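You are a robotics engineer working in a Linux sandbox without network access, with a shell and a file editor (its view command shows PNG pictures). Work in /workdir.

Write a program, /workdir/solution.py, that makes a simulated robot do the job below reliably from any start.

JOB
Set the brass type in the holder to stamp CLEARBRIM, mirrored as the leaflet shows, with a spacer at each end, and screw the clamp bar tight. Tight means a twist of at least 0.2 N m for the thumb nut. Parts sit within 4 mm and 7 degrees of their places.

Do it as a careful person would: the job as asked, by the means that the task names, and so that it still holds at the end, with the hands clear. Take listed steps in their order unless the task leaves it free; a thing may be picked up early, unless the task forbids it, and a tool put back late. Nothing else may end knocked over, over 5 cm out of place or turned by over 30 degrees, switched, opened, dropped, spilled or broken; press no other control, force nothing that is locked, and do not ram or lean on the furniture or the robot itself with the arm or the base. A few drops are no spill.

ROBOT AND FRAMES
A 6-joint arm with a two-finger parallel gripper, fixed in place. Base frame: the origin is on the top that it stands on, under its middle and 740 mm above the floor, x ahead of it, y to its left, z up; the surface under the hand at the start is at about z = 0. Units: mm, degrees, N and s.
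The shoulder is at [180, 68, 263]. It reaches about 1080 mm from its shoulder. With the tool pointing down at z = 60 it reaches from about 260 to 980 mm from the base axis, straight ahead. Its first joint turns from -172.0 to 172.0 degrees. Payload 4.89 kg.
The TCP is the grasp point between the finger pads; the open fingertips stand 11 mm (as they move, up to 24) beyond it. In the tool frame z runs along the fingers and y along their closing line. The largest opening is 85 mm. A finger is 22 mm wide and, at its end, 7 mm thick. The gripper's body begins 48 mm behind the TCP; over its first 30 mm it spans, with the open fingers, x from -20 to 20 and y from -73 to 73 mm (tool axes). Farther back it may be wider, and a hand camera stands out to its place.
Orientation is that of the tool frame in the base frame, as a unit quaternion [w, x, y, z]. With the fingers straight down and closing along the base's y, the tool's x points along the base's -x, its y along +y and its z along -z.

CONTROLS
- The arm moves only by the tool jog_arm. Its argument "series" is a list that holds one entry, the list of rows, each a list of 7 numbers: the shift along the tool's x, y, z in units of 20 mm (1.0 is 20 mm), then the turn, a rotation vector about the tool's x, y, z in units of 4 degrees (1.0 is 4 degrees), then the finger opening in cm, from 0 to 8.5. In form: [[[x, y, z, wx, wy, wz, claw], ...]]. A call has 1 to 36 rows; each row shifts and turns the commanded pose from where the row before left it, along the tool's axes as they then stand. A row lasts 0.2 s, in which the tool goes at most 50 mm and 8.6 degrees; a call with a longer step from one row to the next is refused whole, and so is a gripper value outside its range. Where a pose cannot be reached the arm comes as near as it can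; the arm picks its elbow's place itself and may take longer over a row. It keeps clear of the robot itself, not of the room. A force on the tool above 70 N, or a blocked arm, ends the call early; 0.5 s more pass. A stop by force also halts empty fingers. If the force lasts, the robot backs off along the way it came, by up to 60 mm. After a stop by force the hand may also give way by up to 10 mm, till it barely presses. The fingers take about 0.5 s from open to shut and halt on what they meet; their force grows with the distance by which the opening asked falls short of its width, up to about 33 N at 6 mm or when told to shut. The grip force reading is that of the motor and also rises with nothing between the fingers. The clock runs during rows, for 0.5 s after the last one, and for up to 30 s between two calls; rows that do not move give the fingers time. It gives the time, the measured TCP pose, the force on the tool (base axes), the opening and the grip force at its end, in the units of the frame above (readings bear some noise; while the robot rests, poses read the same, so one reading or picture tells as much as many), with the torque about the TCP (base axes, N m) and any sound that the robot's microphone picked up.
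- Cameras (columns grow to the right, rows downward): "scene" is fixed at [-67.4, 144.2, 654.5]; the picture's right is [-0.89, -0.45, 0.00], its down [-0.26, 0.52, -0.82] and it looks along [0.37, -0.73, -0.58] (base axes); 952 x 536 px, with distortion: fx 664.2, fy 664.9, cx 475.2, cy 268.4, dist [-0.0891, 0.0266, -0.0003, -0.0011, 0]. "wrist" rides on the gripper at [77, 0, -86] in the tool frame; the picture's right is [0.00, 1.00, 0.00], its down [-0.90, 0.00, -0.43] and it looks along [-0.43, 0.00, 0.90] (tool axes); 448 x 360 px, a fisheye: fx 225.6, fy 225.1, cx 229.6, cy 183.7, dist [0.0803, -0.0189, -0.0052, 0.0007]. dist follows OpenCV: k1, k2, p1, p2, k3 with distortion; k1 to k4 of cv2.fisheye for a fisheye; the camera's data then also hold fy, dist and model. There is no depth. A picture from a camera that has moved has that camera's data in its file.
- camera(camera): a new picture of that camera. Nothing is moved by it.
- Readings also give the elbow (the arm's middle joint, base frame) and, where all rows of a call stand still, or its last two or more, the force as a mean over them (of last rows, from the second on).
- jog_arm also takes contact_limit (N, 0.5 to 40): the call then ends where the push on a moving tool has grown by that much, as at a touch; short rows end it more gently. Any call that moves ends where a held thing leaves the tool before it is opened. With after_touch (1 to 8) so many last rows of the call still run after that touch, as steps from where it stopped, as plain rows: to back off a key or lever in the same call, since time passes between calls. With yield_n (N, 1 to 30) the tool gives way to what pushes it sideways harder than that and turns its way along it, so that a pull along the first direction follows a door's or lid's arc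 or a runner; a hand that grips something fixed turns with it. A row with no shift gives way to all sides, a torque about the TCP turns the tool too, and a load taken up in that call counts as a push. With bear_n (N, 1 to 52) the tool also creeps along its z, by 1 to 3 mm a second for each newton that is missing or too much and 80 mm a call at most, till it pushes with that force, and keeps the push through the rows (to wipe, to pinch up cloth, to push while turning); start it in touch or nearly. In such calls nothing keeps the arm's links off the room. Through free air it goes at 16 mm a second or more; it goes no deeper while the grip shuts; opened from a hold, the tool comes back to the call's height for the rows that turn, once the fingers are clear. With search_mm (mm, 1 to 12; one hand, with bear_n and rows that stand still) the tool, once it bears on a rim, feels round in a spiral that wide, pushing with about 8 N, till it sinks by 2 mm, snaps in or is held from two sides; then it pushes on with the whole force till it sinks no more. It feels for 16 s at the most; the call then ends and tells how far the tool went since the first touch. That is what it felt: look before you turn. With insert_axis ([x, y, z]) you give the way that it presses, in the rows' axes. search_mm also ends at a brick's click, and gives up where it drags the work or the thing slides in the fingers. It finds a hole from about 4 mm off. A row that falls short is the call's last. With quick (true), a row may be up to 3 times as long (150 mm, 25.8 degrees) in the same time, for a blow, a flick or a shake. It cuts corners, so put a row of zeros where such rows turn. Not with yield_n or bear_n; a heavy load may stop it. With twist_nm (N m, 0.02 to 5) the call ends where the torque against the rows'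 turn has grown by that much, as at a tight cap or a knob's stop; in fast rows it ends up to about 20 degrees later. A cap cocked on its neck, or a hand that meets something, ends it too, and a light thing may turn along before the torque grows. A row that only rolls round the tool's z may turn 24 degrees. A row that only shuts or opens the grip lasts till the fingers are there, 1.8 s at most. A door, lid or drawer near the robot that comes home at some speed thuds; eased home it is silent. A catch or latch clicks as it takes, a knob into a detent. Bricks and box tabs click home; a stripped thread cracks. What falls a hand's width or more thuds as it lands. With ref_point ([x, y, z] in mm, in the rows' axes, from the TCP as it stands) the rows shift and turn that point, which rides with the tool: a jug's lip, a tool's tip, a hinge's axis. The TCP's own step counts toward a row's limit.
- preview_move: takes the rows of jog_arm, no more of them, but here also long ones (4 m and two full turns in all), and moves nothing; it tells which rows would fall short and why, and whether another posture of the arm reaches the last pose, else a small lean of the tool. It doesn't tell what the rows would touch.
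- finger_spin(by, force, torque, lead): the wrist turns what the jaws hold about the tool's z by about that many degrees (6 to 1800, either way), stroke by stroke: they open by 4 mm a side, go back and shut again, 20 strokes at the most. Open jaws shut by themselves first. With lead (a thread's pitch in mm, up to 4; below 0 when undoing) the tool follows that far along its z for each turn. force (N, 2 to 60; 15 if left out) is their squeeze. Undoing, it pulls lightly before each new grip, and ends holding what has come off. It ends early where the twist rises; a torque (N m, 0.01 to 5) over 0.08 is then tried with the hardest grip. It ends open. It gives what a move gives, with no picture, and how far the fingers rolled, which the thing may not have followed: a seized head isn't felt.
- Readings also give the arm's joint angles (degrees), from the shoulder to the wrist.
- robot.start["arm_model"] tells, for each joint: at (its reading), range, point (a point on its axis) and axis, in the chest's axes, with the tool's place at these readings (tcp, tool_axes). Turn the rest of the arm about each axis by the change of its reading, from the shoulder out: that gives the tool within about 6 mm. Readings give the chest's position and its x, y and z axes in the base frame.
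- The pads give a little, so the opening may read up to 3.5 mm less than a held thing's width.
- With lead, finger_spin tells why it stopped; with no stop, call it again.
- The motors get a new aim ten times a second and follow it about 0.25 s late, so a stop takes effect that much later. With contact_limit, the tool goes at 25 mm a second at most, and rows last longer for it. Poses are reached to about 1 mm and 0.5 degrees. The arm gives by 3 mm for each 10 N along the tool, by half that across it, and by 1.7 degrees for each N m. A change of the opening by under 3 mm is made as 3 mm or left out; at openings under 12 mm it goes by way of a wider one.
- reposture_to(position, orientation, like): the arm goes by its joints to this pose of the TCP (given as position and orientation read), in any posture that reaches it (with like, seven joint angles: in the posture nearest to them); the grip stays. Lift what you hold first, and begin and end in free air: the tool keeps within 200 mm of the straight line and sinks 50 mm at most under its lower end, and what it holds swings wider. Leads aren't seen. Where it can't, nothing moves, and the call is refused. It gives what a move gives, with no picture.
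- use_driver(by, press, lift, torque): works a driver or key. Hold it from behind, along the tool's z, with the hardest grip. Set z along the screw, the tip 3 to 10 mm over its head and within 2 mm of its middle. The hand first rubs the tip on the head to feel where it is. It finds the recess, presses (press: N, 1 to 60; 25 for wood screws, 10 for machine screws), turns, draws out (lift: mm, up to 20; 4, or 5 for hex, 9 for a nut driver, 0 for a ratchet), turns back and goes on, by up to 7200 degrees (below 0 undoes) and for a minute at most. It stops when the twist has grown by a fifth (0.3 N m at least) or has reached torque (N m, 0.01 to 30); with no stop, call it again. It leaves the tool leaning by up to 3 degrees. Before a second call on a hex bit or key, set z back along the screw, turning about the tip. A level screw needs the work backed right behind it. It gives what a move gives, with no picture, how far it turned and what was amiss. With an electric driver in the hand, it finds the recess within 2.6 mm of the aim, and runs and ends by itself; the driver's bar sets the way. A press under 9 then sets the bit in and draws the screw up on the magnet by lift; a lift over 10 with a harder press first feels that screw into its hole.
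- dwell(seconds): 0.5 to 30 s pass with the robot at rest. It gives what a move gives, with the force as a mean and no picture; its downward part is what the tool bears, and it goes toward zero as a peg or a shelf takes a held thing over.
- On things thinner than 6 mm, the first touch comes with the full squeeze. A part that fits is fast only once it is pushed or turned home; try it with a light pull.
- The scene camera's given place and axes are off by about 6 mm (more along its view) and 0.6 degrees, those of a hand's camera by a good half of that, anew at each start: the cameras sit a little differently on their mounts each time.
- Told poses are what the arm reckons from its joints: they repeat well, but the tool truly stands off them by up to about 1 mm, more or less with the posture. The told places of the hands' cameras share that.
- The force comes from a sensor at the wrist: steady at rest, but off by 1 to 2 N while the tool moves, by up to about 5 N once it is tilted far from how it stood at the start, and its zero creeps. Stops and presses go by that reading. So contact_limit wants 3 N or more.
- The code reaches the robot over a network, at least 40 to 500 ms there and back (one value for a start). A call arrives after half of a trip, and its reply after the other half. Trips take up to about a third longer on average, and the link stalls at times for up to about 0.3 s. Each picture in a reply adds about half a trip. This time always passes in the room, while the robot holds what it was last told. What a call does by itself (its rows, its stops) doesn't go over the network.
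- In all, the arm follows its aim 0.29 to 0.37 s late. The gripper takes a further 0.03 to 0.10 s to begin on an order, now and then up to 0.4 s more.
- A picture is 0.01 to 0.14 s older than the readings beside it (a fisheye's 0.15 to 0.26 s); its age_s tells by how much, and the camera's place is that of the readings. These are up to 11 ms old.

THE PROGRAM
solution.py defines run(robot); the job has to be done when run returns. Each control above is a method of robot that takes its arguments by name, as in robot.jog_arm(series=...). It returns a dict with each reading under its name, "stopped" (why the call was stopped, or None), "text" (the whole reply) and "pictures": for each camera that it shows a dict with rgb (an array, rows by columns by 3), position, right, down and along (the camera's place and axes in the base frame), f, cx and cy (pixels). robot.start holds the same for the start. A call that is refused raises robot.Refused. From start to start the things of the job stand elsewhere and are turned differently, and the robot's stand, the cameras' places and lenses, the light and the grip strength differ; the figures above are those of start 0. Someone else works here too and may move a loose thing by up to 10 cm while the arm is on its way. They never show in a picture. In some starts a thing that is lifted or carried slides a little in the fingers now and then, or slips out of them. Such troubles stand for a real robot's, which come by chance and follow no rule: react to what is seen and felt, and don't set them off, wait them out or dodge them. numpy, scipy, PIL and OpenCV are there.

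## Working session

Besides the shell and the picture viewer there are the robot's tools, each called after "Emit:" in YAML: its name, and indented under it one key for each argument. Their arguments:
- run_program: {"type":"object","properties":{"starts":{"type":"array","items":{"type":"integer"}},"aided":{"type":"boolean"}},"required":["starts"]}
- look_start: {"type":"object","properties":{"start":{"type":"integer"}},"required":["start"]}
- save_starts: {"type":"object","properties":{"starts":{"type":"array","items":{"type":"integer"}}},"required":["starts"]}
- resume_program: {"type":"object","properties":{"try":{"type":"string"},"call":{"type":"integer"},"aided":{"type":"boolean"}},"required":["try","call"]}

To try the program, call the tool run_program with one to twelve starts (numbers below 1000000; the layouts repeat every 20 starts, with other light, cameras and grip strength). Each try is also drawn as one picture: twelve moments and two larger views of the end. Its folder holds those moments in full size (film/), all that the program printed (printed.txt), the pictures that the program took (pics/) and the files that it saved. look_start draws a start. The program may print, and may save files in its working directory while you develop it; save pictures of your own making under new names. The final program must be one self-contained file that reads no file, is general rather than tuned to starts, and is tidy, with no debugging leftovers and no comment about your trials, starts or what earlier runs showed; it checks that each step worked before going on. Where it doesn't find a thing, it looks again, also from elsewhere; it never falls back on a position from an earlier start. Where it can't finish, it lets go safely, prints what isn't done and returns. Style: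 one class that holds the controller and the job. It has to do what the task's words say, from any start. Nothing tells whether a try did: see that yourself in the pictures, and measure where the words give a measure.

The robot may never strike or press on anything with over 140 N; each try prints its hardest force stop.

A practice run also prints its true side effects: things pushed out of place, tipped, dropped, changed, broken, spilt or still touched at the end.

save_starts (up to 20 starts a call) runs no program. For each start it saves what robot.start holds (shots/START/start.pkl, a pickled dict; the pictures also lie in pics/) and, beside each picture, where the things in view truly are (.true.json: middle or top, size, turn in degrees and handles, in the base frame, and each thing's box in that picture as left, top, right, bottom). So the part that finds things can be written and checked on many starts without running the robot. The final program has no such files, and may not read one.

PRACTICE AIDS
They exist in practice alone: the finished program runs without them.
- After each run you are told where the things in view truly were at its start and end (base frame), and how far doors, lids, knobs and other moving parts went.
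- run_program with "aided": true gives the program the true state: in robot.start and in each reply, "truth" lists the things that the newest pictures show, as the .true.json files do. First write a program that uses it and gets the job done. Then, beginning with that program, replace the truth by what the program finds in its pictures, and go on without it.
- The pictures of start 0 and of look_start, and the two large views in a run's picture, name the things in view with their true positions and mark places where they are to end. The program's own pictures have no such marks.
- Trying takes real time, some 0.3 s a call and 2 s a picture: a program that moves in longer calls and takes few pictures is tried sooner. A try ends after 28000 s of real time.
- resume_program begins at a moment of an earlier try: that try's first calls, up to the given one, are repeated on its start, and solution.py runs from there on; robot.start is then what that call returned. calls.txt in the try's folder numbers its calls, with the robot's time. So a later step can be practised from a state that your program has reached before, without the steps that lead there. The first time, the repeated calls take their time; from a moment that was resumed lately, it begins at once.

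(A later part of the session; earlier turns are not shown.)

```bash
cd /workdir/dev; cat p4_job.py | head -420
```

```text
    def loose(self, kind):
        return [thing for thing in self.things if thing.kind == kind]

    def survey(self):
        self.open_to(40)
        for x, y, side in STATIONS:
            self.go_look(x, y, 130, side)
            self.notice(self.look())
        self.lose("bar", to_base(self.holder, [0, -100, 0]))

    def find(self, kind, near):
        """The nearest loose thing of this kind."""
        if not self.loose(kind):
            self.lose(kind, near)
            self.retrieve()
        return min(self.loose(kind), key=lambda thing: math.dist(thing.pose[:2], near[:2]))

    # ------------------------------------------------------------ lost and tumbled things

    def lose(self, kind, near, shift=False):
        """Notes that a thing has to be looked for; with shift, it is to be moved to a free spot however it stands."""
        self.lost = Record(kind=kind, near=np.array(near[:3]), shift=shift)
        self.things = [thing for thing in self.things if thing.kind != kind
                       or kind != "bar" and math.dist(thing.pose[:2], near[:2]) > 20]

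    def retrieve(self):
        """Looks for the lost thing and handles it till it stands upright.

        A lying spacer looks alike from both ends; its top is taken to point the way that it was laid down.
        """
        for _ in range(9):
            kind, near = self.lost.kind, self.lost.near
            body = self.hunt(kind, near)
            if body is None:
                self.lost = None
                raise RuntimeError(f"the missing {kind} was not found")
            if kind == "spacer" and body.axes[:2, 2] @ self.top_way[:2] < 0:
                body.axes = spin(180) @ body.axes
            shift = self.lost.shift and math.dist(body.middle[:2], near[:2]) < 25
            known = any(math.dist(body_of(thing).middle, body.middle) < 4 for thing in self.loose(kind))
            if known and not shift and not rolls_left(kind, body.axes[2]) and abs(body.axes[2, 2]) > 0.99:
                self.lost = None
                return
            self.lose(kind, body.middle, shift)
            grip = self.choose_roll(body) if len(self.blocked) < 3 else None
            if grip is None:
                self.drag(body)
            else:
                self.lift(body, grip)
                self.put_aside()
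        raise RuntimeError(f"the {kind} was not stood up")

    def hunt(self, kind, near):
        """Looks over the bench, nearest first, for a body of this kind that is not known yet."""
        x, y, _ = to_local(self.holder, near)
        others = STATIONS + [(x, y, -90) for x in (-200, 200) for y in (30, -110, -300)] + BACK_STATIONS
        if kind == "bar":
            others = [(x, y, -90) for x in (-130, 130) for y in (-220, -60)]
        others.sort(key=lambda at: math.dist(at[:2], (x, y)))
        stations = [(np.clip(x, -300, 300), np.clip(y - 30, -300, 20), -90), *others]
        tried = [thing.pose for thing in self.loose(kind)]
        self.open_to(40)
        for x, y, side in stations:
            self.go_look(x, y, 280 if kind == "bar" else 130, side)
            for middle in sorted(self.candidates(self.look(), kind), key=lambda middle: math.dist(middle, near)):
                if all(math.dist(middle[:2], old[:2]) > 15 for old in tried):
                    tried.append(middle)
                    body = self.examine_bar(middle) if kind == "bar" else self.examine(kind, middle)
                    if body:
                        return body
        return None

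    def candidates(self, view, kind):
        """The middles of all that may be a thing of this kind in the view, in any attitude."""
        if kind == "bar":
            score, pose = search_bar(view, self.holder)
            return [pose[:3] + 6 * UP] if score > 0.4 else []
        self.notice(view)
        middles = [body_of(thing).middle for thing in self.loose(kind)]
        if kind == "spacer":
            strays = [body_of(thing).middle for thing in scan(view, self.holder, tipped_spacer_guesses)]
        else:
            marks = stains(view, kind, [*(view.origin - 40 * view.tool[:, 0])[:2], 16], 200, 1.2, self.solids())
            strays = [marks.points[blob].mean(0) for blob in marks.blobs if 90 < blob.sum() < 1500]
        for middle in strays:
            x, y, _ = to_local(self.holder, middle)
            if abs(x) < 480 and -380 < y < self.card_at(x) + 10 and not self.filled_at(middle):
                middles.append(middle)
        return middles

    def views_round(self, middle, height):
        """Slanting views of a place from up to eight sides."""
        views = []
        for side, aside in itertools.product((-90, -45, 0, 45, -135, 180, 135, 90), (105, -105)):
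            yaw = self.holder[3] + side
            tip = to_base([*middle[:2], 0, yaw], [-67, aside, height])
            axes = self.hand_axes(tip, yaw)
            if len(views) < 8 and self.headroom(tip, axes, 40, 40) > 15 and self.reaches(tip, axes, height):
                self.travel(tip, axes, level=height)
                views.append(self.look())
        return views

    def examine(self, kind, middle):
        """The body of this kind that lies at a place, if any."""
        views = self.views_round(middle, 66)
        for view in views:
            self.notice(view)
        there = [thing for thing in self.things if thing.kind != "bar"
                 and math.dist(thing.pose[:2], middle[:2]) < (15 if thing.kind == kind else 12)]
        if len(views) < 2 or any(thing.kind != kind and thing.kind in STROKES for thing in there):
            return None
        everything = self.things
        self.things = [thing for thing in everything if all(thing is not other for other in there)]
        if kind in STROKES:
            fits = [fit_letter(views, kind, thing.pose, 1.0) for thing in there if thing.kind == kind]
            upright = [body_of(Record(kind=kind, pose=pose)) for pose, score in fits if score > 0.85]
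            body = upright[0] if upright else fit_body(views, kind, middle, self.solids(), self.tops)
        else:
            body = fit_level(views, kind, middle, self.tops)
            if body is None and kind == "nut":
                body = fit_nut(views, middle, self.tops)
        self.things = everything
        return body

    def examine_bar(self, middle):
        """The bar's body at a place, if it is there; flat on the bench it is listed as a loose thing too."""
        self.go_look(*to_local(self.holder, middle)[:2] - [0, 50], 150, -90)
        view = self.look()
        pose = align([view], OUTLINE["bar"], search_bar(view, self.holder)[1], 12, range(-3, 4))
        pose, score = fit_thing([view], "bar", pose)
        if score > 0.5 and self.tops(to_base(pose, grid(145, 10, 5))).max() < self.holder[2] + 1:
            self.things.append(Record(kind="bar", pose=pose, view=view))
            return body_of(self.things[-1])
        return fit_body(self.views_round(middle, 110), "bar", middle + 14 * UP, self.solids(), self.tops)

    def rolls(self, body):
        """Ways to close on two upright sides of a body and pitch the hand till one of its faces is level."""
        spins = range(0, 180, 15) if body.kind == "nut" else [0]
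        cube, faces = np.array(list(itertools.product(np.linspace(-1, 1, 6), repeat=3))), [*np.eye(3), *-np.eye(3)]
        for spun, across, side in itertools.product(spins, range(3), (1, -1)):
            closing = side * (body.axes @ spin(spun))[:, across]
            if abs(closing[2]) > 0.6 or SIZE[body.kind][across] > 30 or spun and across:
                continue
            yaw = math.degrees(math.atan2(closing[0], -closing[1]))
            ahead, level, _ = pointing_down(yaw).T
            squared = Rotation.align_vectors(level, closing)[0].as_matrix() @ body.axes @ spin(spun)
            touched = 12 if body.kind != "nut" else [1, 1, 6.5] if across < 2 else 7
            halves = np.minimum(np.divide(SIZE[body.kind], 2), touched)
            halves[across] = 0
            contact = body.middle + halves * cube @ squared.T
            for face, pitch in itertools.product(faces, range(PITCH_RANGE[0], PITCH_RANGE[1] + 1, 15)):
                end = pitch + math.degrees(math.atan2(squared @ face @ ahead, squared @ face @ UP))
                if not face[across] and PITCH_RANGE[0] - 12 < end < PITCH_RANGE[1] + 12:
                    cost = 10 * rolls_left(body.kind, face) + 8 * abs(closing[2]) + (abs(pitch) + abs(end)) / 60
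                    yield Record(kind=body.kind, span=SIZE[body.kind][across], yaw=yaw, pitch=pitch, contact=contact,
                                 width=np.ptp(corners_of(body) @ level) if body.kind != "bar" else SIZE["bar"][across],
                                 end=np.clip(end, *PITCH_RANGE), height=abs(face) @ SIZE[body.kind], cost=cost)

    def choose_roll(self, body):
        """The grip that is clear of all around, within reach, and lets the body be set down on its best face."""
        grips = []
        for roll in self.rolls(body):
            axes, hand = pointing_down(roll.yaw, roll.pitch), pointing_down(0, roll.end)
            options = []
            failed = [old.gap for old in self.blocked
                      if math.dist(old.tip, body.middle) < 20 and abs(wrap(old.yaw - roll.yaw, 180)) < 30]
            for play, along in itertools.product((12, 6), range(-8, 9, 2)):
                gap = round(roll.width + play)
                level = body.middle + along * spin(roll.yaw)[:, 0]
                room, lowest = self.headroom(level, axes, roll.span, gap), np.min(hand_points(roll.span, gap) @ hand[2])
                for rise in np.arange(max(1.2 - room, -9), 10, 1.5):
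                    tip = level + rise * UP
                    hold = hand @ ((tip - body.middle) @ axes) + roll.height / 2 * UP
                    x, _, z = ((roll.contact - tip) @ axes).T
                    covered = np.mean((abs(x) < FINGER_HALF - 1) & (z < -1.5))
                    if hold[2] + lowest > 1 and covered > 0.25:
                        cost = (roll.cost + 8 * failed.count(gap) + 8 * len(failed) - 6 * min(covered, 0.65)
                                - 0.4 * min(room + rise, hold[2] + lowest, 3) - play / 6)
                        options.append(changed(roll, cost=cost, tip=tip, axes=axes, gap=gap, hold=hold, hand=hand))
            grips += sorted(options, key=lambda grip: grip.cost)[:1]
        for grip in sorted(grips, key=lambda grip: grip.cost)[:40]:
            if self.reaches(grip.tip - 2 * UP, grip.axes, self.level_over(body)):
                return grip
        return None

    @staticmethod
    def level_over(body):
        return max(corners_of(body)[:, 2].max() + 25, HOVER + 10)

    def way_out(self, body):
        """The short step that gives the fingers the most room round a body and runs it into the least."""
        sides = [np.linspace(-size / 2, size / 2, int(size / 4) + 2) for size in SIZE[body.kind]]
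        flesh = body.middle + np.array(list(itertools.product(*sides))) @ body.axes.T
        steps = [spin(yaw)[:, 0] for yaw in range(0, 360, 15)]
        around, low = body.middle + np.multiply.outer((16, 22, 28, 34), steps), flesh[:, 2].min() + 2

        def drawback(step):
            path = flesh + np.multiply.outer((0.3, 0.6, 1), step)[:, None]
            stuck = np.mean(holder_top(to_local(self.holder, path)) + self.holder[2] > low)
            return 20 * stuck + np.mean(self.tops(path) > low) + 3 * np.mean(self.tops(around + step) > low)

        return min(np.multiply(18, steps), key=drawback)

    def drag(self, body):
        """Presses the shut fingers on a body and draws it out of a tight spot."""
        step, level = self.way_out(body), self.level_over(body)
        top = np.array([*body.middle[:2], corners_of(body)[:, 2].max()]) + step / 6
        hands = [self.hand_axes(top, yaw) for yaw in range(0, 360, 20)]
        hands.sort(key=lambda axes: -min(self.headroom(top + part * step, axes, 0, 0) for part in (0, 0.5, 1)))
        axes = next((axes for axes in hands if self.reaches(top, axes, level)), None)
        if axes is None:
            raise RuntimeError(f"the {body.kind} is out of reach")
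        self.travel([*top[:2], level], axes, level=level)
        self.open_to(0)
        if self.touch_down(top[2], top[2] - body.middle[2]) < 4:
            self.move(self.aim - 2 * UP, stride=1)
            self.move(self.aim + step, stride=2, touch=20)
        self.move([*self.aim[:2], level], stride=10)
        self.blocked = []

    def lift(self, body, grip):
        """Takes a body in any attitude into the hand."""
        level = self.level_over(body)
        self.travel([*grip.tip[:2], level], grip.axes, level=level)
        self.open_to(grip.gap)
        self.blocked.append(grip)
        self.lower_to(grip.tip[2])
        if math.dist(self.tip, grip.tip) > 3.5:
            raise RuntimeError(f"the fingers did not get round the {body.kind}")
        grip.span = self.open_to(0)
        if grip.span < 9:
            raise RuntimeError(f"the fingers closed beside the {body.kind}")
        self.held, self.lost, self.blocked = changed(grip, top_way=body.axes[:, 2] @ grip.axes), None, []
        self.move(self.aim + 6 * UP, stride=3)
        self.move([*self.aim[:2], level + 10 * (body.kind == "bar")], stride=15)

    def put_aside(self):
        """Sets the thing in the hand down on a free spot in front of the holder, to be looked at again there."""
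        held = self.held
        half_x, half_y = (155, 20) if held.kind == "bar" else (20, 20)
        around = grid(half_x + 25, half_y + 25, 5)
        under = within(around, half_x, -half_y, half_y)

        def drawback(spot):
            taken = self.tops(to_base([*spot, self.holder[3]], around)) > self.holder[2] + 1
            return 1000 * taken[under].any() + 3000 * taken.mean() + math.dist(spot[:2], self.aim[:2])

        spots = sorted(to_base(self.holder, grid(160, 90, 30).reshape(-1, 3) - [0, 190, 0]), key=drawback)
        turns = (0, 180) if held.kind == "bar" else (135, -135, 165, -165, 105, -105)
        for spot, turned in itertools.product(spots[:30], turns):
            yaw = self.holder[3] if held.kind == "bar" else self.heading(spot) - yaw_of(held.hand)
            pose = np.array([*spot, turned + yaw])
            tip, axes = to_base(pose, held.hold), spin(pose[3]) @ held.hand
            clear = self.headroom(tip + 3 * UP, axes, held.span, held.span + 6) > 2
            if clear and not self.overturn(tip, yaw_of(axes)) and self.reaches(tip, axes, tip[2] + CARRY):
                break
        self.touch_down(self.carry(pose, CARRY), 8)
        self.top_way = self.axes @ held.top_way
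        self.release()
        self.lose(held.kind, spot)

    # ------------------------------------------------------------ taking and putting down

    def choose_grip(self, thing, goal):
        """The best grip from above that is clear of all around, within reach, and suits the goal; None without one.

        A type goes in with the fingers' edge just short of its right side, where its neighbour will be.
        """
        kind, grips = thing.kind, []
        width, span, _ = SIZE[kind]
        usual, highest = dict(bar=(7.0, 7.5), nut=(4.0, 5.0), spacer=(11.5, 13.0)).get(kind, (11.5, 16.0))
        shifts = dict(bar=(28, 40, 14, 0), nut=(0,)).get(kind, (width / 2 - FINGER_HALF - 1,))
        alike = range(0, 360, SYMMETRY[kind])
        for (order, shift), turned, extra in itertools.product(enumerate(shifts), (0, 180), alike):
            pose = thing.pose + [0, 0, 0, extra]
            yaw = pose[3] + turned
            foot = to_base(pose, [-shift if kind == "bar" and turned else shift, 0, 0])
            if self.overturn(foot, yaw) or abs(self.wrist_angle(goal, goal[3] + turned)) > WRIST_RANGE - 6:
                continue
            rise = max(0.8 - self.headroom(foot, pointing_down(yaw), span, span + 7, thing), usual)
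            swing = abs(self.wrist_angle(foot, yaw) - self.wrist_angle(self.aim, yaw_of(self.aim_axes)))
            if rise <= highest:
                grips.append(Record(kind=kind, pose=pose, turned=turned, tip=foot + rise * UP, axes=pointing_down(yaw),
                                    span=span, top_way=-UP, cost=0.5 * rise + 0.1 * order + swing / 100))
        for grip in sorted(grips, key=lambda grip: grip.cost)[:2]:
            if self.reaches(grip.tip - 2 * UP, grip.axes, max(HOVER, CARRY + grip.tip[2] - grip.pose[2]) + 3):
                return grip
        return None

    def look_at(self, thing):
        """Looks from where the hand is; forgets the thing unless it is seen again, be it dimly in the hand's shade."""
        view = self.look()
        self.notice(view)
        self.forget(thing)
        if not any(math.dist(other.pose[:2], thing.pose[:2]) < 11 for other in self.loose(thing.kind)):
            guess = thing.pose if thing.kind in STROKES else align([view], OUTLINE[thing.kind], thing.pose, 4)
            pose, score = fit_thing([view], thing.kind, guess)
            if score > (0.7 if thing.kind in STROKES else 0.55) and math.dist(pose[:2], thing.pose[:2]) < 5:
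                self.things.append(Record(kind=thing.kind, pose=pose, view=view))

    def take(self, place):
        """Picks up a loose thing for this place; one with no fit grip where it stands is first moved to a free spot."""
        near = place.pose
        for _ in range(10):
            thing = self.find(place.kind, near)
            near, grip = thing.pose, self.choose_grip(thing, place.pose)
            if grip is None:
                self.lose(thing.kind, thing.pose, shift=True)
                self.retrieve()
                continue
            above = np.array([*grip.tip[:2], max(HOVER, thing.pose[2] + 40)])
            if thing.view.told_tip is self.tip and math.dist(self.tip, above) < 16:
                return self.grasp(thing, grip, above)
            self.open_to(40)
            self.travel(above, grip.axes)
            self.look_at(thing)
        raise RuntimeError(f"the {place.kind} was not picked up")

    def grasp(self, thing, grip, above):
        self.gap = grip.span + 7
        self.move(above, grip.axes)
        self.lose(thing.kind, thing.pose, shift=True)
        if self.lower_to(grip.tip[2]) or math.dist(self.tip, grip.tip) > 2:
            raise RuntimeError(f"the fingers did not get round the {thing.kind}")
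        if abs(self.open_to(0) - grip.span) > (2.8 if thing.kind == "nut" else 1.2):
            raise RuntimeError(f"the fingers did not close squarely on the {thing.kind}")
        view = self.look()
        pose, score = fit_thing([view], grip.kind, [*grip.pose[:3], yaw_of(view.tool) - grip.turned])
        ahead = unit(np.cross(UP, view.tool[:, 1]))
        squared = np.column_stack([ahead, -view.tool[:, 1], np.cross(view.tool[:, 1], ahead)]) @ spin(-grip.turned)
        hold = view.tip - pose[:3]
        hold -= (hold @ view.tool[:, 1]) * view.tool[:, 1]
        self.held = changed(grip, view=view, pose=pose, score=score, hold=hold @ squared, hand=squared.T @ view.tool)
        self.lost = None
        self.move(self.aim + 6 * UP, stride=3)

    def check_hold(self):
        """Makes sure that the thing in the hand still sits as it was gripped; what goes on a stud has less play."""
        held = self.held
        pose, score = fit_thing([changed(held.view, rgb=self.look().rgb)], held.kind, held.pose)
        play = 1.3 if held.kind in ("bar", "nut") else 3.0
        if abs((pose[:3] - held.pose[:3]) @ held.view.tool[:, 0]) > play or score < 0.4 * held.score:
            raise RuntimeError(f"the {held.kind} slid in the fingers")

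    def carry(self, pose, height):
        """Takes the thing in the hand to above this pose; gives the height of the tip with the thing set down there."""
        tip = to_base(pose, self.held.hold)
        level = height + self.holder[2] + self.held.hold[2]
        axes = spin(pose[3]) @ self.held.hand
        if self.held.kind == "bar":
            level = max(level + 12, self.aim[2])
            for facing in (self.aim_axes, axes) if np.linalg.norm(turn_between(self.aim_axes, axes)) > 15 else ():
                self.travel([*to_base(self.holder, [0, -130, 0])[:2], level], facing, 25, level)
        self.travel([*tip[:2], level], axes, 25, level)
        return tip[2]

    def release(self):
        span, self.held = self.held.span, None
        self.open_to(span + 6)
        self.move([*self.aim[:2], max(HOVER, self.aim[2] + 25)], stride=15)
        self.open_to(40)

    # ------------------------------------------------------------ the job

    def list_places(self):
        """The places in the leaflet's order: the row from the right, then the bar and the two nuts."""
        places, edge = [], SLOT_END
        for kind in ("spacer", *WORD, "spacer"):
            places.append((kind, [edge - SIZE[kind][0] / 2, SLOT_BACK - SIZE[kind][1] / 2, SLOT_FLOOR]))
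            edge -= SIZE[kind][0]
        places.append(("bar", [0, STUD_Y, PLATE_TOP]))
        places += [("nut", [side * STUD_X, STUD_Y, PLATE_TOP + SIZE["bar"][2]]) for side in (1, -1)]
        self.places = [Record(kind=kind, pose=np.array([*to_base(self.holder, at), self.holder[3]]),
                              filled=False, started=False) for kind, at in places]

    def beside(self, place, step):
        return np.array([*to_base(place.pose, step), place.pose[3]])

    def set_piece(self, place):
        """Brings a type or spacer into the slot from the front and slides it to the back wall and its neighbour."""
        last = place is self.places[len(WORD) + 1]
        self.take(place)
        in_front = to_local(self.holder, self.aim)[1] < -60
        self.carry(self.beside(place, [-4, -75, 0]), CARRY_LOW if in_front else CARRY)
        self.check_hold()
        floor = self.carry(self.beside(place, [-4, -1.5, 0]), CARRY_LOW)
        self.check_hold()
        if last:
            if not self.feel(self.ahead([8.5, 0, 0])):
                raise RuntimeError("the last letter was not felt")
            self.move(self.ahead([-1.0, 0, 0]))
        if abs(self.touch_down(floor)) > 2:
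            raise RuntimeError(f"the {place.kind} did not reach the slot's floor")
        self.move(self.ahead([0, 0, 0.6]))
        self.feel(self.ahead([0, 5, 0]))
        self.move(self.ahead([0, -0.6, 0]))
        self.feel(self.ahead([3 if last else 8.5, 0, 0]))
        self.move(self.ahead([-0.1, 0.7, -0.5]))
        self.release()
        self.confirm(place)

    def sits(self, view, place):
        """Whether the view shows the right thing, the right way round, in this place."""
        pose, score = fit_thing([view], place.kind, place.pose)
        turned = abs(pose[3] - place.pose[3]) * (place.kind != "nut")
        recognised = score > (0.86 if place.kind in STROKES else 0.5)
        return recognised and math.dist(pose[:2], place.pose[:2]) < 2.6 and turned < 4

    def shows(self, place):
        """Checks a place from where the hand is and, failing that, from two other sides."""
        x, y, _ = to_local(self.holder, place.pose[:3])
        for station in (None, (x, y - 15, 100, -90), (x + 30, y + 15, 100, 90)):
            if station:
                self.go_look(*station)
            if self.sits(self.look(), place):
                return True
        return False

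    def confirm(self, place):
```

```bash
cd /workdir/dev; cat p4_job.py | tail -n +421; cat build.sh wrap.py x_b.py x_n.py
```

```text
        place.filled = self.shows(place)
        if not place.filled:
            place.started = False
            self.lose(place.kind, place.pose, shift=True)
            raise RuntimeError(f"the {place.kind} does not sit in its place")

    def first_amiss(self, places):
        self.go_look(0, -10, 100, -90)
        view = self.look()
        doubtful = (place for place in places if place.filled and not self.sits(view, place))
        return next((place for place in doubtful if not self.shows(place)), None)

    def check_row(self, row):
        """Checks the pieces set so far; where one is amiss, it and those left of it come out again."""
        amiss = self.first_amiss(row)
        for place in row[::-1] if amiss else []:
            if place.filled:
                place.filled = False
                self.lose(place.kind, place.pose, shift=True)
                self.retrieve()
            if place is amiss:
                raise RuntimeError(f"the {place.kind} in the row had moved")

    def start_bar(self, place):
        """Lowers the bar onto both studs, as far as the fingers can go beside the type, and lets it slide down."""
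        self.take(place)
        self.carry(self.beside(place, [0, -0.5, 0]), CARRY)
        self.check_hold()
        over, deepest = self.aim, self.holder[2] + SLOT_FLOOR + SIZE["M"][2] + 3
        for step in ((0, 0), (0, -0.9), (0.9, -0.3), (-0.9, -0.3), (0, 0.9)):
            self.move([*(over + spin(self.holder[3]) @ [*step, 0])[:2], self.aim[2]])
            self.touch_down(deepest, 2)
            if self.tip[2] - self.held.hold[2] < self.holder[2] + STUD_TOP - 1.5:
                break
            self.move(self.aim + 3 * UP, stride=3)
        else:
            raise RuntimeError("the bar did not go over the studs")
        self.release()
        place.started = True

    def press_bar(self, place):
        """Works the bar down near each end, onto a stud that it may have missed, till both ends lie on the plate."""
        top, seated = place.pose[2] + SIZE["bar"][2], 0
        self.open_to(14)
        for side in (1, -1) * 4:
            over = to_base(place.pose, [side * 90, -4, HOVER - PLATE_TOP])
            self.travel(over, self.hand_axes(over, self.holder[3] - 90))
            seated = seated + 1 if abs(self.touch_down(top)) < 1.2 else 0
            if seated == 2:
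                break
            if not seated:
                self.bear_down(12)
        self.move(over)
        self.open_to(40)
        if seated < 2:
            place.started = False
            self.lose("bar", place.pose, shift=True)
            raise RuntimeError("the bar does not lie on the plate")
        self.confirm(place)

    def start_nut(self, place):
        """Puts a nut over the end of its stud and lets go of it."""
        self.take(place)
        thread = self.carry(place.pose, CARRY) + THREAD
        self.check_hold()
        if self.touch_down(thread) > 2:
            self.bear_down(4)
        if abs(self.tip[2] - thread) > 2:
            raise RuntimeError("the nut did not go onto the stud")
        self.held, place.started = None, True
        self.open_to(36)

    def twist(self, degrees, torque, lead):
        """Turns what stands between the fingers; tells whether the wrist felt that torque."""
        reply = self.accept(self.robot.finger_spin(by=degrees, force=15, torque=torque, lead=lead))
        self.aim, self.aim_axes, self.gap = self.tip, self.axes, 36.0
        return "torque asked" in (reply["stopped"] or "")

    def nut_height(self, place):
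        """Feels how far the nut on this stud stands above its seat, and leaves the open fingers round it."""
        self.travel([*place.pose[:2], HOVER + 10], self.hand_axes(place.pose, place.pose[3] + 180))
        self.open_to(14)
        top = place.pose[2] + SIZE["nut"][2]
        higher = self.touch_down(top + THREAD, THREAD + 2.5) + THREAD
        self.move(self.aim + 4 * UP)
        self.open_to(38)
        if not -2 < higher < THREAD + 2 or self.lower_to(place.pose[2] + higher + 4.5):
            place.started = False
            self.lose("nut", place.pose, shift=True)
            raise RuntimeError("the nut is not on its stud")
        return higher

    def screw_down(self, place):
        """Runs a started nut down its stud till it lies on the bar and bears more than the twist asked for."""
        tight = False
        for spare in (0.05, 0.05, 0.05, 0.05, 0.04, 0.03, 0.02, 0.02, 0.0):
            higher = self.nut_height(place)
            if tight and higher < 1.2:
                break
            tight = self.twist(900.0, TIGHT + spare, 1.0)
        else:
            raise RuntimeError("the nut is not tight")
        self.twist(60.0, TIGHT + 0.1, 1.0)
        self.move([*self.aim[:2], HOVER + 10], stride=15)
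        self.confirm(place)

    def advance(self):
        """Does what is left of the job."""
        if not self.places:
            self.find_holder()
            self.calibrate()
            self.list_places()
            self.survey()
        *row, bar, right, left = self.places
        if self.lost and self.lost.kind == "bar" and row[-1].filled and self.shows(bar):
            self.lost, bar.started = None, True
        if self.lost:
            self.retrieve()
        if not bar.started:
            if row[0].filled:
                self.check_row(row)
            for place in row:
                if not place.filled:
                    self.set_piece(place)
            self.check_row(row)
            self.start_bar(bar)
        if not bar.filled:
            self.press_bar(bar)
        for place in (right, left):
            if not place.started:
                self.start_nut(place)
            if not place.filled:
                self.screw_down(place)
        amiss = self.first_amiss(self.places)
        if amiss:
            amiss.filled = False

    def let_go(self):
        """Sets down what the hand holds and gets the hand free."""
        if self.held and self.accept(self.robot.dwell(seconds=0.6))["finger_gap"] > 8:
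            self.move([*self.aim[:2], max(self.aim[2], CARRY + self.held.hold[2])], stride=10)
            self.put_aside()
        if self.held:
            self.lose(self.held.kind, self.tip)
            self.held = None
        if self.gap < 25:
            self.open_to(max(self.reply["finger_gap"] + 6, 25))
        self.move([*self.aim[:2], max(self.aim[2], HOVER)], stride=10)

    def succeeds(self, step):
        try:
            step()
        except (RuntimeError, ValueError, self.robot.Refused) as error:
            print(f"Mishap: {error}")
            return False
        return True

    def work(self):
        """Does the job; after a mishap, frees the hand and goes on from how things stand."""
        for _ in range(MISHAPS):
            if self.succeeds(self.let_go) and self.succeeds(self.advance):
                break
        else:
            self.succeeds(self.let_go)
        undone = [place.kind for place in self.places if not place.filled] if self.places else ["every part"]
        if undone:
            print(f"Not done. Not in its place or not tight: {', '.join(undone)}.")
        else:
            print(f"{WORD} is set and clamped.")


def run(robot):
    Typesetter(robot).work()
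#!/bin/bash
cd /workdir/dev; cat p1_head.py p2_scan.py p2b_body.py p3_arm.py p4_job.py > sol.py
if [ "$1" = final ]; then cp sol.py ../solution.py; else cat sol.py $1 wrap.py > ../solution.py; fi
python3 -m py_compile ../solution.py


# ======== development wrapper ========
def run(robot):
    import pickle, traceback, time as _t
    np.set_printoptions(suppress=True, precision=2, linewidth=200)
    logf = open('log.txt', 'w'); calls = []; views = []; TRUTH = []
    def log(*a): __import__('builtins').print(*a, file=logf, flush=True)
    def print_(*a): log('!!', *a); print_.real(*a)
    import builtins; print_.real = builtins.print; globals()['print'] = print_
    class Proxy:
        start = robot.start; Refused = robot.Refused
        def __getattr__(s, name):
            def call(**kw):
                if len(calls) > globals().get('MAXCALLS', 1500): raise TimeoutError('call budget')
                r = getattr(robot, name)(**kw); calls.append(name)
                if name == 'camera' and r.get('truth'): TRUTH[:] = r['truth']
                if name == 'preview_move': log('   #%d preview' % len(calls), r['text'][:60])
                elif name != 'camera' and 'position' in r:
                    log('   #%d %s%s t=%.0f' % (len(calls), name, {k: v for k, v in kw.items() if k != 'series'} or '', r['time']), r['position'], 'F', r['ft_force'], 'Tz', r['torque'][2], 'gap', r['finger_gap'], (r['stopped'] or '')[:70],
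                        {k: r[k] for k in r if k not in ('stopped', 'text', 'time', 'position', 'orientation', 'ft_force', 'torque', 'finger_gap', 'gripper_force', 'joint angles', 'elbow', 'chest position', 'chest axes', 'truth', 'pictures', 'mean force', "joints allow a turn about the tool's z of")} or '')
                return r
            return call
    def short(v):
        if isinstance(v, Record) and hasattr(v, 'rgb'): return 'V'
        if isinstance(v, Record) and hasattr(v, 'middle'): return '<%s %s up %s>' % (v.kind, v.middle, v.axes[2])
        if isinstance(v, Record): return '<%s>' % ' '.join(short(getattr(v, k)) for k in ('kind', 'pose', 'middle', 'score', 'turned', 'tip', 'yaw', 'pitch', 'end', 'gap', 'hold', 'cost') if hasattr(v, k))
        if isinstance(v, (list, tuple)): return '[' + ' '.join(short(x) for x in v) + ']'
        if isinstance(v, np.ndarray): return str(v) if v.ndim == 1 else 'M'
        if isinstance(v, float): return '%.2f' % v
        return str(v)
    quiet = ('succeeds ahead accept heading wrist_angle lean_needed hand_axes rows reaches shift move open_to travel risen_axes calibrated look raw_look persist shows confirm overturn forget go_look card_at tops loose fills beside accept notice fit_lens route headroom filled_at solids rolls sits feel lower_to parts ' + globals().get('QUIET', '')).split()
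    def trace(name, f):
        def g(self, *a, **k):
            log('>', name, short(a), k or '')
            r = f(self, *a, **k)
            log('<', name, short(r), short(self.held.hold) if name == 'grasp' else '')
            if name in ('examine', 'examine_bar'):
                for t in TRUTH:
                    if 'centre' in t and math.dist(t['centre'][:2], a[-1][:2]) < 30: log('  truth', t['name'], t['centre'], t['yaw'], 'tilt', t.get('tilt'), t.get('foot_top_z'))
            return r
        return g
    for name, f in list(vars(Typesetter).items()):
        if callable(f) and not name.startswith('__') and name not in quiet and not isinstance(f, staticmethod): setattr(Typesetter, name, trace(name, f))
    raw = Typesetter.raw_look
    def raw_look(self):
        v = raw(self); views.append(dict(vars(v), rgb=v.rgb.astype(np.uint8), call=len(calls))); log('   #%d view %d' % (len(calls), len(views) - 1)); return v
    Typesetter.raw_look = raw_look
    if globals().get('RESUME'):
        job = Typesetter.__new__(Typesetter); vars(job).update(pickle.load(open(RESUME, 'rb'))); job.robot = Proxy(); ENTRY_ = 'work'
        job.accept(robot.start); vars(job).setdefault('top_way', UP)
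    else: job = Typesetter(Proxy())
    lg = Typesetter.let_go
    def let_go(self):
        pickle.dump({k: v for k, v in vars(self).items() if k != 'robot'}, open('state_%d.pkl' % len(calls), 'wb')); lg(self)
    Typesetter.let_go = let_go
    globals()['LOG'] = log
    try:
        getattr(job, globals().get('ENTRY', 'work'))()
    except Exception:
        log(traceback.format_exc()); print(traceback.format_exc()[-200:])
    log('holder', job.holder, 'mount', job.mount, 'bias', job.lens_bias, 'at', job.lens_at, 'cpu', _t.process_time())
    pickle.dump(dict(views=views, truth=robot.start.get('truth'), state={k: getattr(job, k) for k in ('holder', 'mount', 'lens_bias', 'lens_at', 'lens_axes', 'cards')}), open('rec.pkl', 'wb'))
RESUME='/workdir/runs/032_start108/state_657.pkl'
MAXCALLS=300
ENTRY='bartest'
def bartest(self):
    self.held = self.lost = None
    self.aim, self.aim_axes, self.gap = self.tip, self.axes, 40
    *row, bar, r, l = self.places
    for p in row: p.filled = True
    self.things = [t for t in self.things if t.kind in ('nut', 'P', 'T')]
    bar.started = True
    self.go_look(0, -60, 100, -90); self.look()
    self.succeeds(lambda: self.press_bar(bar))
    self.go_look(0, -60, 100, -90); self.look()
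Typesetter.bartest = bartest
MAXCALLS=2200
```

```bash
cd /workdir/dev; sed -n 1,110p p1_head.py; cat ed.py lg.sh; ls ../runs/034_start138
```

```text
"""Sets the brass type for a word in the hot foil holder and screws the clamp bar down.

Units are mm, degrees and N. A pose is [x, y, z of the foot, yaw] in the base frame.
The holder's own x runs to the right as seen from its open front, its y towards its back wall.
"""
import functools
import itertools
import math
from types import SimpleNamespace as Record

import cv2
import numpy as np
from scipy.ndimage import map_coordinates, maximum_filter
from scipy.optimize import least_squares
from scipy.spatial.transform import Rotation

WORD = "CLEARBRIM"

# Holder, in its own frame.
PLATE_HALF, PLATE_TOP = (169.5, 41.6), 14.0
SLOT_END, SLOT_BACK, SLOT_FRONT, SLOT_FLOOR = 94.7, 20.1, -1.8, 17.8
WALL_END, WALL_BACK, WALL_TOP = 107.0, 32.2, 27.0
STUD_X, STUD_Y, STUD_TOP = 128.8, -15.0, 38.0
THREAD = 6.2
TIGHT = 0.2
MISHAPS = 24

# Width, depth and height of the loose things.
TYPE_WIDTH = dict(A=20, B=17, C=18, E=16, I=12, L=15, M=23, P=16, R=17, T=19)
SIZE = {letter: (width, 21.0, 23.0) for letter, width in TYPE_WIDTH.items()}
SIZE.update(spacer=(16.0, 21.0, 19.0), nut=(25.6, 25.6, 13.0), bar=(297.0, 26.0, 12.0))
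SYMMETRY = dict.fromkeys(TYPE_WIDTH, 360) | dict(I=180, spacer=180, bar=180, nut=15)
RELIEF, COLLAR = 2.3, 3.5
CARD_SLOPE = 0.43

# Parts without a letter that lie level, but on a wrong face: what they are and how they are turned.
# A spacer's foot is chamfered, so that face shows smaller than its top.
LYING = {"spacer on its back": ("spacer", [90, 0, 0]), "spacer on its side": ("spacer", [0, 90, 0]),
         "spacer on its head": ("spacer", [180, 0, 0]), "nut on its head": ("nut", [180, 0, 0])}
SIZE.update(zip(LYING, [(16.0, 18.4, 21.0), (18.4, 21.0, 16.0), (14.8, 19.8, 19.0), SIZE["nut"]]))

# Hand and arm. The "tip" is the point between the ends of the nearly shut fingers.
TIP, FINGER_HALF = 24.0, 11.0
LENS_AT = np.array([77.0, 0.0, -85.0])
WRIST_RANGE, WRIST_BACK, WRIST_LINK, WRIST_RADIUS = 168.0, 266.0, 100.0, 60.0
PITCH_RANGE = -30, 60
HOVER, CARRY, CARRY_LOW = 55.0, 46.0, 31.0
UP = np.array([0.0, 0.0, 1.0])

# Where the wrist camera looks from: x and y in the holder's frame, and on which side of the hand it is.
STATIONS = [(0, 30, -90), (317, 20, 0), (317, -200, 0), (0, -250, -90), (0, -110, -90),
            (-317, -200, 180), (-317, 20, 180)]
BACK_STATIONS = [(-150, 50, 180), (0, 50, 180), (150, 50, 0)]

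SCAN_STEP = 1.2
NEAR, ANY, FAR = -1, 0, 1
COMPASS = np.array([[math.cos(k * math.pi / 12), math.sin(k * math.pi / 12)] for k in range(24)])


def arc(x, y, rx, ry, start, end, steps=8):
    angles = np.radians(np.linspace(start, end, steps + 1))
    return list(zip(x + rx * np.cos(angles), y + ry * np.sin(angles)))


def bowl(stem, reach, top, bottom, rx):
    """The belly of a mirrored B, P or R."""
    return [(stem, top), *arc(reach + rx, (top + bottom) / 2, rx, (top - bottom) / 2, 90, 270), (stem, bottom)]


# Centre lines of the mirrored letters, as they stand in the holder.
STROKES = {
    "A": [[(-7.4, -8.3), (-0.45, 7), (0.45, 7), (7.4, -8.3)], [(-4.5, -2.9), (4.5, -2.9)]],
    "B": [[(5.5, -7), *bowl(5.5, -4.5, 7, 0.3, 4.1)], bowl(5.5, -5.5, 0.3, -7, 4.1)],
    "C": [arc(-0.8, 0, 6.8, 7, -149, 149, 16)],
    "E": [[(-6.6, 7), (5, 7), (5, -7), (-6.6, -7)], [(5, 0), (-4.6, 0)]],
    "I": [[(0, -8.6), (0, 8.6)]],
    "L": [[(4.5, 8.6), (4.5, -7), (-6.1, -7)]],
    "M": [[(-8.4, -8.6), (-8.4, 7.1), (-7.6, 7.1), (0, -3.4), (7.6, 7.1), (8.4, 7.1), (8.4, -8.6)]],
    "P": [[(4.8, -8.6), *bowl(4.8, -4.9, 7, -1.1, 4.1)]],
    "R": [[(5.5, -8.6), *bowl(5.5, -5.4, 7, -0.6, 4.5)], [(0.3, -0.6), (-6.5, -7.9)]],
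    "T": [[(-7.8, 7), (7.8, 7)], [(0, 7), (0, -8.6)]],
}


# ---------------------------------------------------------------- geometry

def wrap(angle, period=360.0):
    return (angle + period / 2) % period - period / 2


def unit(vector):
    return vector / (np.linalg.norm(vector) + 1e-9)


def spin(yaw):
    c, s = math.cos(math.radians(yaw)), math.sin(math.radians(yaw))
    return np.array([[c, -s, 0.0], [s, c, 0.0], [0.0, 0.0, 1.0]])


def turn(degrees):
    """Matrix of a rotation vector."""
    return Rotation.from_rotvec(degrees, degrees=True).as_matrix()


def turn_between(first, second):
    """Rotation vector that leads from the first axes to the second, in the first ones."""
    return Rotation.from_matrix(first.T @ second).as_rotvec(degrees=True)


def pointing_down(yaw, pitch=0.0):
def edit(path, *pairs):
    s=open('/workdir/dev/'+path).read()
    for a,b in pairs:
        assert s.count(a)==1, (path, a, s.count(a))
        s=s.replace(a,b)
    open('/workdir/dev/'+path,'w').write(s)
#!/bin/bash
grep -E '^(!!|  truth|Trace|\w+Error|< (examine|choose_roll|nut_height|twist|hunt None)|> (drag|start_|press_|set_piece))' /workdir/runs/$1/log.txt | cut -c1-${2:-150}
calls.txt
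film
film.png
log.txt
pics
printed.txt
rec.pkl
solution.py
state_0.pkl
state_228.pkl
state_343.pkl
state_602.pkl
```

```bash
cd /workdir/dev; grep -n -E '^!!|Not done' ../runs/034_start125/log.txt ../runs/034_start138/log.txt; grep -n -E "touch_down|Mishap|set_piece|check_hold" ../runs/034_start125/log.txt | head -90
```

```text
../runs/034_start125/log.txt:139:!! Mishap: the spacer did not reach the slot's floor
../runs/034_start125/log.txt:248:!! Mishap: the spacer did not reach the slot's floor
../runs/034_start125/log.txt:511:!! Mishap: the fingers did not get round the E
../runs/034_start125/log.txt:808:!! Mishap: the R did not reach the slot's floor
../runs/034_start125/log.txt:1046:!! Mishap: the R did not reach the slot's floor
../runs/034_start125/log.txt:1662:!! CLEARBRIM is set and clamped.
../runs/034_start138/log.txt:427:!! Mishap: the R slid in the fingers
../runs/034_start138/log.txt:648:!! Mishap: the R slipped in the fingers
../runs/034_start138/log.txt:1125:!! Mishap: the nut slipped in the fingers
../runs/034_start138/log.txt:1809:!! Not done. Not in its place or not tight: C.
38:> touch_down [14.00 4] 
42:< touch_down 0.50 
95:> set_piece [<spacer [ 513.42 -240.77   18.3   180.05]>] 
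126:> check_hold [] 
128:< check_hold None 
132:> check_hold [] 
134:< check_hold None 
135:> touch_down [29.60] 
138:< touch_down 3.70 
139:!! Mishap: the spacer did not reach the slot's floor
148:> touch_down [11.80 8] 
152:< touch_down 3.40 
203:> set_piece [<spacer [ 513.42 -240.77   18.3   180.05]>] 
235:> check_hold [] 
237:< check_hold None 
241:> check_hold [] 
243:< check_hold None 
244:> touch_down [29.97] 
247:< touch_down 2.33 
248:!! Mishap: the spacer did not reach the slot's floor
257:> touch_down [12.17 8] 
261:< touch_down 2.13 
312:> set_piece [<spacer [ 513.42 -240.77   18.3   180.05]>] 
343:> check_hold [] 
345:< check_hold None 
349:> check_hold [] 
351:< check_hold None 
352:> touch_down [29.17] 
356:< touch_down 0.13 
370:< set_piece None 
371:> set_piece [<C [ 530.42 -240.75   18.3   180.05]>] 
402:> check_hold [] 
404:< check_hold None 
408:> check_hold [] 
410:< check_hold None 
411:> touch_down [30.09] 
415:< touch_down 0.11 
429:< set_piece None 
430:> set_piece [<L [ 546.92 -240.74   18.3   180.05]>] 
461:> check_hold [] 
463:< check_hold None 
467:> check_hold [] 
469:< check_hold None 
470:> touch_down [28.50] 
474:< touch_down 0.30 
488:< set_piece None 
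489:> set_piece [<E [ 562.42 -240.73   18.3   180.05]>] 
511:!! Mishap: the fingers did not get round the E
582:> touch_down [4.50 8] 
586:< touch_down 0.40 
642:> set_piece [<E [ 562.42 -240.73   18.3   180.05]>] 
674:> check_hold [] 
676:< check_hold None 
680:> check_hold [] 
682:< check_hold None 
683:> touch_down [29.57] 
687:< touch_down 0.33 
701:< set_piece None 
702:> set_piece [<A [ 580.42 -240.71   18.3   180.05]>] 
735:> check_hold [] 
737:< check_hold None 
741:> check_hold [] 
743:< check_hold None 
744:> touch_down [29.19] 
748:< touch_down 0.01 
762:< set_piece None 
763:> set_piece [<R [ 598.92 -240.7    18.3   180.05]>] 
794:> check_hold [] 
796:< check_hold None 
800:> check_hold [] 
802:< check_hold None 
803:> touch_down [29.53] 
807:< touch_down 2.37 
808:!! Mishap: the R did not reach the slot's floor
817:> touch_down [11.73 8] 
820:< touch_down 2.17 
880:> set_piece [<R [ 598.92 -240.7    18.3   180.05]>] 
912:> check_hold [] 
914:< check_hold None 
918:> check_hold [] 
920:< check_hold None 
921:> touch_down [29.68] 
925:< touch_down 0.02 
939:< set_piece None 
940:> set_piece [<B [ 615.92 -240.68   18.3   180.05]>] 
971:> check_hold [] 
973:< check_hold None 
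977:> check_hold [] 
979:< check_hold None 
980:> touch_down [29.65] 
```

```bash
cd /workdir/dev; grep -n -B14 -A12 -E "finger_spin.*(force|above 70)" ../runs/034_start136/log.txt | grep -v "^--" | grep -A12 -B14 -E "finger_spin.*(70|force on)" | cut -c1-330 | head -70; ls ../runs | tail -20
```

```text
1592-> nut_height [<nut [ 420.95 -165.99   26.3   180.  ]>] 
1593-   #895 jog_arm t=1465 [421.4, -165.6, 89.7] F [0.1, -0.3, 0.1] Tz -0.04 gap 35.6  
1594-   #896 jog_arm t=1466 [421.5, -165.6, 89.6] F [0.3, -0.2, -0.4] Tz -0.04 gap 35.6  
1595-   #897 jog_arm t=1467 [421.5, -165.6, 89.6] F [0.1, -0.2, -0.4] Tz -0.04 gap 13.6  
1596-> touch_down [45.50 8.70] 
1597-   #898 jog_arm{'contact_limit': 5} t=1469 [421.6, -166.0, 72.8] F [0.0, 0.4, 0.5] Tz -0.02 gap 13.6  
1598-   #899 jog_arm{'contact_limit': 3} t=1473 [421.5, -166.0, 66.7] F [0.0, 0.0, 1.0] Tz -0.02 gap 13.6 stopped in row 16: the force on the tool changed by as much as was ask {'stopped in row 16': "the force on the tool changed by as much as was asked; the commanded pose now lies on the row's line, as far along as the tool got
1599-   #900 jog_arm{'contact_limit': 3} t=1474 [421.5, -166.0, 66.7] F [0.0, 0.1, 1.3] Tz -0.01 gap 13.6 stopped in row 4: the force on the tool changed by as much as was aske {'stopped in row 4': "the force on the tool changed by as much as was asked; the commanded pose now lies on the row's line, as far along as the tool got"
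1600-< touch_down -2.80 
1601-   #901 jog_arm t=1475 [421.5, -165.9, 70.9] F [0.1, -0.4, -0.1] Tz -0.04 gap 13.6  
1602-   #902 jog_arm t=1476 [421.5, -166.0, 70.9] F [0.2, -0.3, -0.3] Tz -0.04 gap 37.6  
1603-   #903 jog_arm{'contact_limit': 5} t=1478 [421.5, -166.1, 58.6] F [0.1, -0.2, 0.5] Tz -0.02 gap 37.6  
1604-< nut_height 3.40 
1605-> twist [900.00 0.25 1.00] 
1606:   #904 finger_spin{'by': 900.0, 'force': 15, 'torque': 0.25, 'lead': 1.0} t=1534 [421.2, -166.0, 55.3] F [1.9, 0.6, 0.1] Tz 0.0 gap 24.0 the force on the tool passed its limit at 70 N (the readings are from  {'stops so far': '1, the hardest at 70 N', 'fingers rolled': 740.0, 'strokes': 5}
1607-< twist False 
1608-> nut_height [<nut [ 420.95 -165.99   26.3   180.  ]>] 
1609-   #905 jog_arm t=1535 [420.8, -165.9, 89.3] F [0.2, -0.6, -0.3] Tz -0.02 gap 36.3  {'stops so far': '1, the hardest at 70 N'}
1610-   #906 jog_arm t=1540 [420.7, -165.7, 89.0] F [0.1, -0.2, -0.2] Tz -0.02 gap 36.3  {'stops so far': '1, the hardest at 70 N'}
1611-   #907 jog_arm t=1541 [420.7, -165.7, 89.0] F [0.0, -0.2, -0.3] Tz -0.02 gap 14.3  {'stops so far': '1, the hardest at 70 N'}
1612-> touch_down [45.50 8.70] 
1613-   #908 jog_arm{'contact_limit': 5} t=1543 [421.0, -166.0, 73.2] F [0.3, -0.6, 0.4] Tz 0.0 gap 14.3  {'stops so far': '1, the hardest at 70 N'}
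1614-   #909 jog_arm{'contact_limit': 3} t=1548 [421.1, -166.1, 64.8] F [0.2, -0.7, 0.9] Tz 0.02 gap 14.3 stopped in row 20: the force on the tool changed by as much as was ask {'stops so far': '1, the hardest at 70 N', 'stopped in row 20': "the force on the tool changed by as much as was asked; the commanded pose now lies on th
1615-   #910 jog_arm{'contact_limit': 3} t=1550 [421.1, -166.1, 64.8] F [0.3, -0.8, 0.9] Tz 0.01 gap 14.3 stopped in row 4: the force on the tool changed by as much as was aske {'stops so far': '1, the hardest at 70 N', 'stopped in row 4': "the force on the tool changed by as much as was asked; the commanded pose now lies on the
1616-< touch_down -4.70 
1617-   #911 jog_arm t=1551 [421.0, -165.8, 68.7] F [0.1, -0.9, -0.1] Tz -0.03 gap 14.3  {'stops so far': '1, the hardest at 70 N'}
1618-   #912 jog_arm t=1552 [421.1, -165.8, 68.7] F [-0.2, -0.9, -0.1] Tz -0.03 gap 38.5  {'stops so far': '1, the hardest at 70 N'}
1619-   #913 jog_arm{'contact_limit': 5} t=1554 [421.2, -165.9, 56.5] F [0.1, -0.1, 0.3] Tz 0.01 gap 38.5  {'stops so far': '1, the hardest at 70 N'}
1620-< nut_height 1.50 
1621-> twist [900.00 0.25 1.00] 
1622:   #914 finger_spin{'by': 900.0, 'force': 15, 'torque': 0.25, 'lead': 1.0} t=1609 [421.4, -166.1, 54.8] F [0.3, -0.7, 0.1] Tz -0.01 gap 39.2 the twist at the wrist rose to the torque asked for {'stops so far': '1, the hardest at 70 N', 'fingers rolled': 562.0, 'strokes': 6}
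1623-< twist True 
1624-> nut_height [<nut [ 420.95 -165.99   26.3   180.  ]>] 
1625-   #915 jog_arm t=1610 [421.2, -166.0, 88.8] F [0.0, -0.3, -0.3] Tz -0.02 gap 36.3  {'stops so far': '1, the hardest at 70 N'}
1626-   #916 jog_arm t=1614 [421.3, -166.0, 89.1] F [-0.1, -0.6, -0.2] Tz -0.02 gap 36.3  {'stops so far': '1, the hardest at 70 N'}
1627-   #917 jog_arm t=1616 [421.3, -166.0, 89.0] F [0.0, -0.6, 0.0] Tz -0.02 gap 14.3  {'stops so far': '1, the hardest at 70 N'}
1628-> touch_down [45.50 8.70] 
1629-   #918 jog_arm{'contact_limit': 5} t=1618 [421.4, -166.1, 73.1] F [0.0, -0.3, 0.5] Tz 0.0 gap 14.3  {'stops so far': '1, the hardest at 70 N'}
1630-   #919 jog_arm{'contact_limit': 3} t=1623 [421.5, -166.0, 63.2] F [0.3, -0.4, 0.4] Tz -0.01 gap 14.3 stopped in row 24: the force on the tool changed by as much as was ask {'stops so far': '1, the hardest at 70 N', 'stopped in row 24': "the force on the tool changed by as much as was asked; the commanded pose now lies on t
1631-   #920 jog_arm{'contact_limit': 3} t=1624 [421.5, -166.1, 63.2] F [0.2, -0.3, 0.7] Tz 0.01 gap 14.3 stopped in row 4: the force on the tool changed by as much as was aske {'stops so far': '1, the hardest at 70 N', 'stopped in row 4': "the force on the tool changed by as much as was asked; the commanded pose now lies on the
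1632-< touch_down -6.30 
1633-   #921 jog_arm t=1626 [421.5, -166.0, 67.5] F [0.1, -0.4, 0.1] Tz -0.01 gap 14.3  {'stops so far': '1, the hardest at 70 N'}
1634-   #922 jog_arm t=1627 [421.5, -166.0, 67.5] F [0.0, -0.4, 0.1] Tz -0.01 gap 38.5  {'stops so far': '1, the hardest at 70 N'}
1635-   #923 jog_arm{'contact_limit': 5} t=1628 [421.6, -166.2, 55.0] F [0.4, 0.0, 0.4] Tz 0.0 gap 38.5  {'stops so far': '1, the hardest at 70 N'}
1636-< nut_height -0.10 
1637-> twist [60.00 0.30 1.00] 
1638:   #924 finger_spin{'by': 60.0, 'force': 15, 'torque': 0.30000000000000004, 'lead': 1.0} t=1650 [422.3, -166.3, 54.9] F [0.1, -0.6, 0.6] Tz 0.0 gap 36.7  {'stops so far': '1, the hardest at 70 N', 'fingers rolled': 60.0, 'strokes': 3}
1639-< twist False 
1640-   #925 jog_arm t=1652 [422.1, -165.8, 88.6] F [0.1, -0.8, -0.2] Tz -0.02 gap 36.7  {'stops so far': '1, the hardest at 70 N'}
1641-   #926 view 175
1642-< screw_down None 
1643-> start_nut [<nut [ 678.55 -165.98   26.3   180.  ]>] 
1644-> take [<nut [ 678.55 -165.98   26.3   180.  ]>] 
1645-> find [nut [ 678.55 -165.98   26.3   180.  ]] 
1646-< find <nut [ 172.88 -266.78    0.3   112.29] 0.87> 
1647-> choose_grip [<nut [ 172.88 -266.78    0.3   112.29] 0.87> [ 678.55 -165.98   26.3   180.  ]] 
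1648-   #927 preview every row is in reach
1649-< choose_grip <nut [ 172.88 -266.78    0.3   292.29] 0 [ 172.88 -266.78    4.3 ] 2.03> 
1650-   #928 jog_arm t=1653 [422.3, -166.2, 89.6] F [0.5, -0.5, -0.4] Tz -0.02 gap 40.0  {'stops so far': '1, the hardest at 70 N'}
1690-> nut_height [<nut [ 678.55 -165.98   26.3   180.  ]>] 
1691-   #949 jog_arm t=1708 [679.0, -165.9, 88.5] F [0.5, -1.0, -0.2] Tz -0.02 gap 35.6  {'stops so far': '1, the hardest at 70 N'}
1692-   #950 jog_arm t=1714 [679.1, -165.8, 88.6] F [0.5, -1.0, 0.1] Tz -0.01 gap 35.6  {'stops so far': '1, the hardest at 70 N'}
1693-   #951 jog_arm t=1715 [679.1, -165.8, 88.5] F [0.2, -0.8, 0.0] Tz -0.02 gap 13.6  {'stops so far': '1, the hardest at 70 N'}
1694-> touch_down [45.50 8.70] 
1695-   #952 jog_arm{'contact_limit': 5} t=1717 [679.3, -165.1, 72.6] F [0.4, -0.7, 0.3] Tz 0.01 gap 13.6  {'stops so far': '1, the hardest at 70 N'}
1696-   #953 jog_arm{'contact_limit': 3} t=1720 [679.3, -165.5, 69.3] F [0.3, -0.5, 0.5] Tz 0.0 gap 13.6 stopped in row 10: the force on the tool changed by as much as was ask {'stops so far': '1, the hardest at 70 N', 'stopped in row 10': "the force on the tool changed by as much as was asked; the commanded pose now lies on the
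1697-   #954 jog_arm{'contact_limit': 3} t=1721 [679.3, -165.5, 69.3] F [0.1, -0.5, 0.6] Tz 0.01 gap 13.6 stopped in row 5: the force on the tool changed by as much as was aske {'stops so far': '1, the hardest at 70 N', 'stopped in row 5': "the force on the tool changed by as much as was asked; the commanded pose now lies on the
1698-< touch_down -0.20 
1699-   #955 jog_arm t=1722 [679.3, -165.3, 73.3] F [0.6, -1.1, -0.2] Tz -0.02 gap 13.6  {'stops so far': '1, the hardest at 70 N'}
1700-   #956 jog_arm t=1723 [679.4, -165.3, 73.3] F [0.5, -1.0, -0.4] Tz -0.02 gap 37.6  {'stops so far': '1, the hardest at 70 N'}
031_start123
032_start108
032_start110
032_start111
032_start113
032_start114
033_start108
034_start124
034_start125
034_start126
034_start127
034_start128
034_start129
034_start130
034_start131
034_start136
034_start137
034_start138
034_start139
035_start136
```

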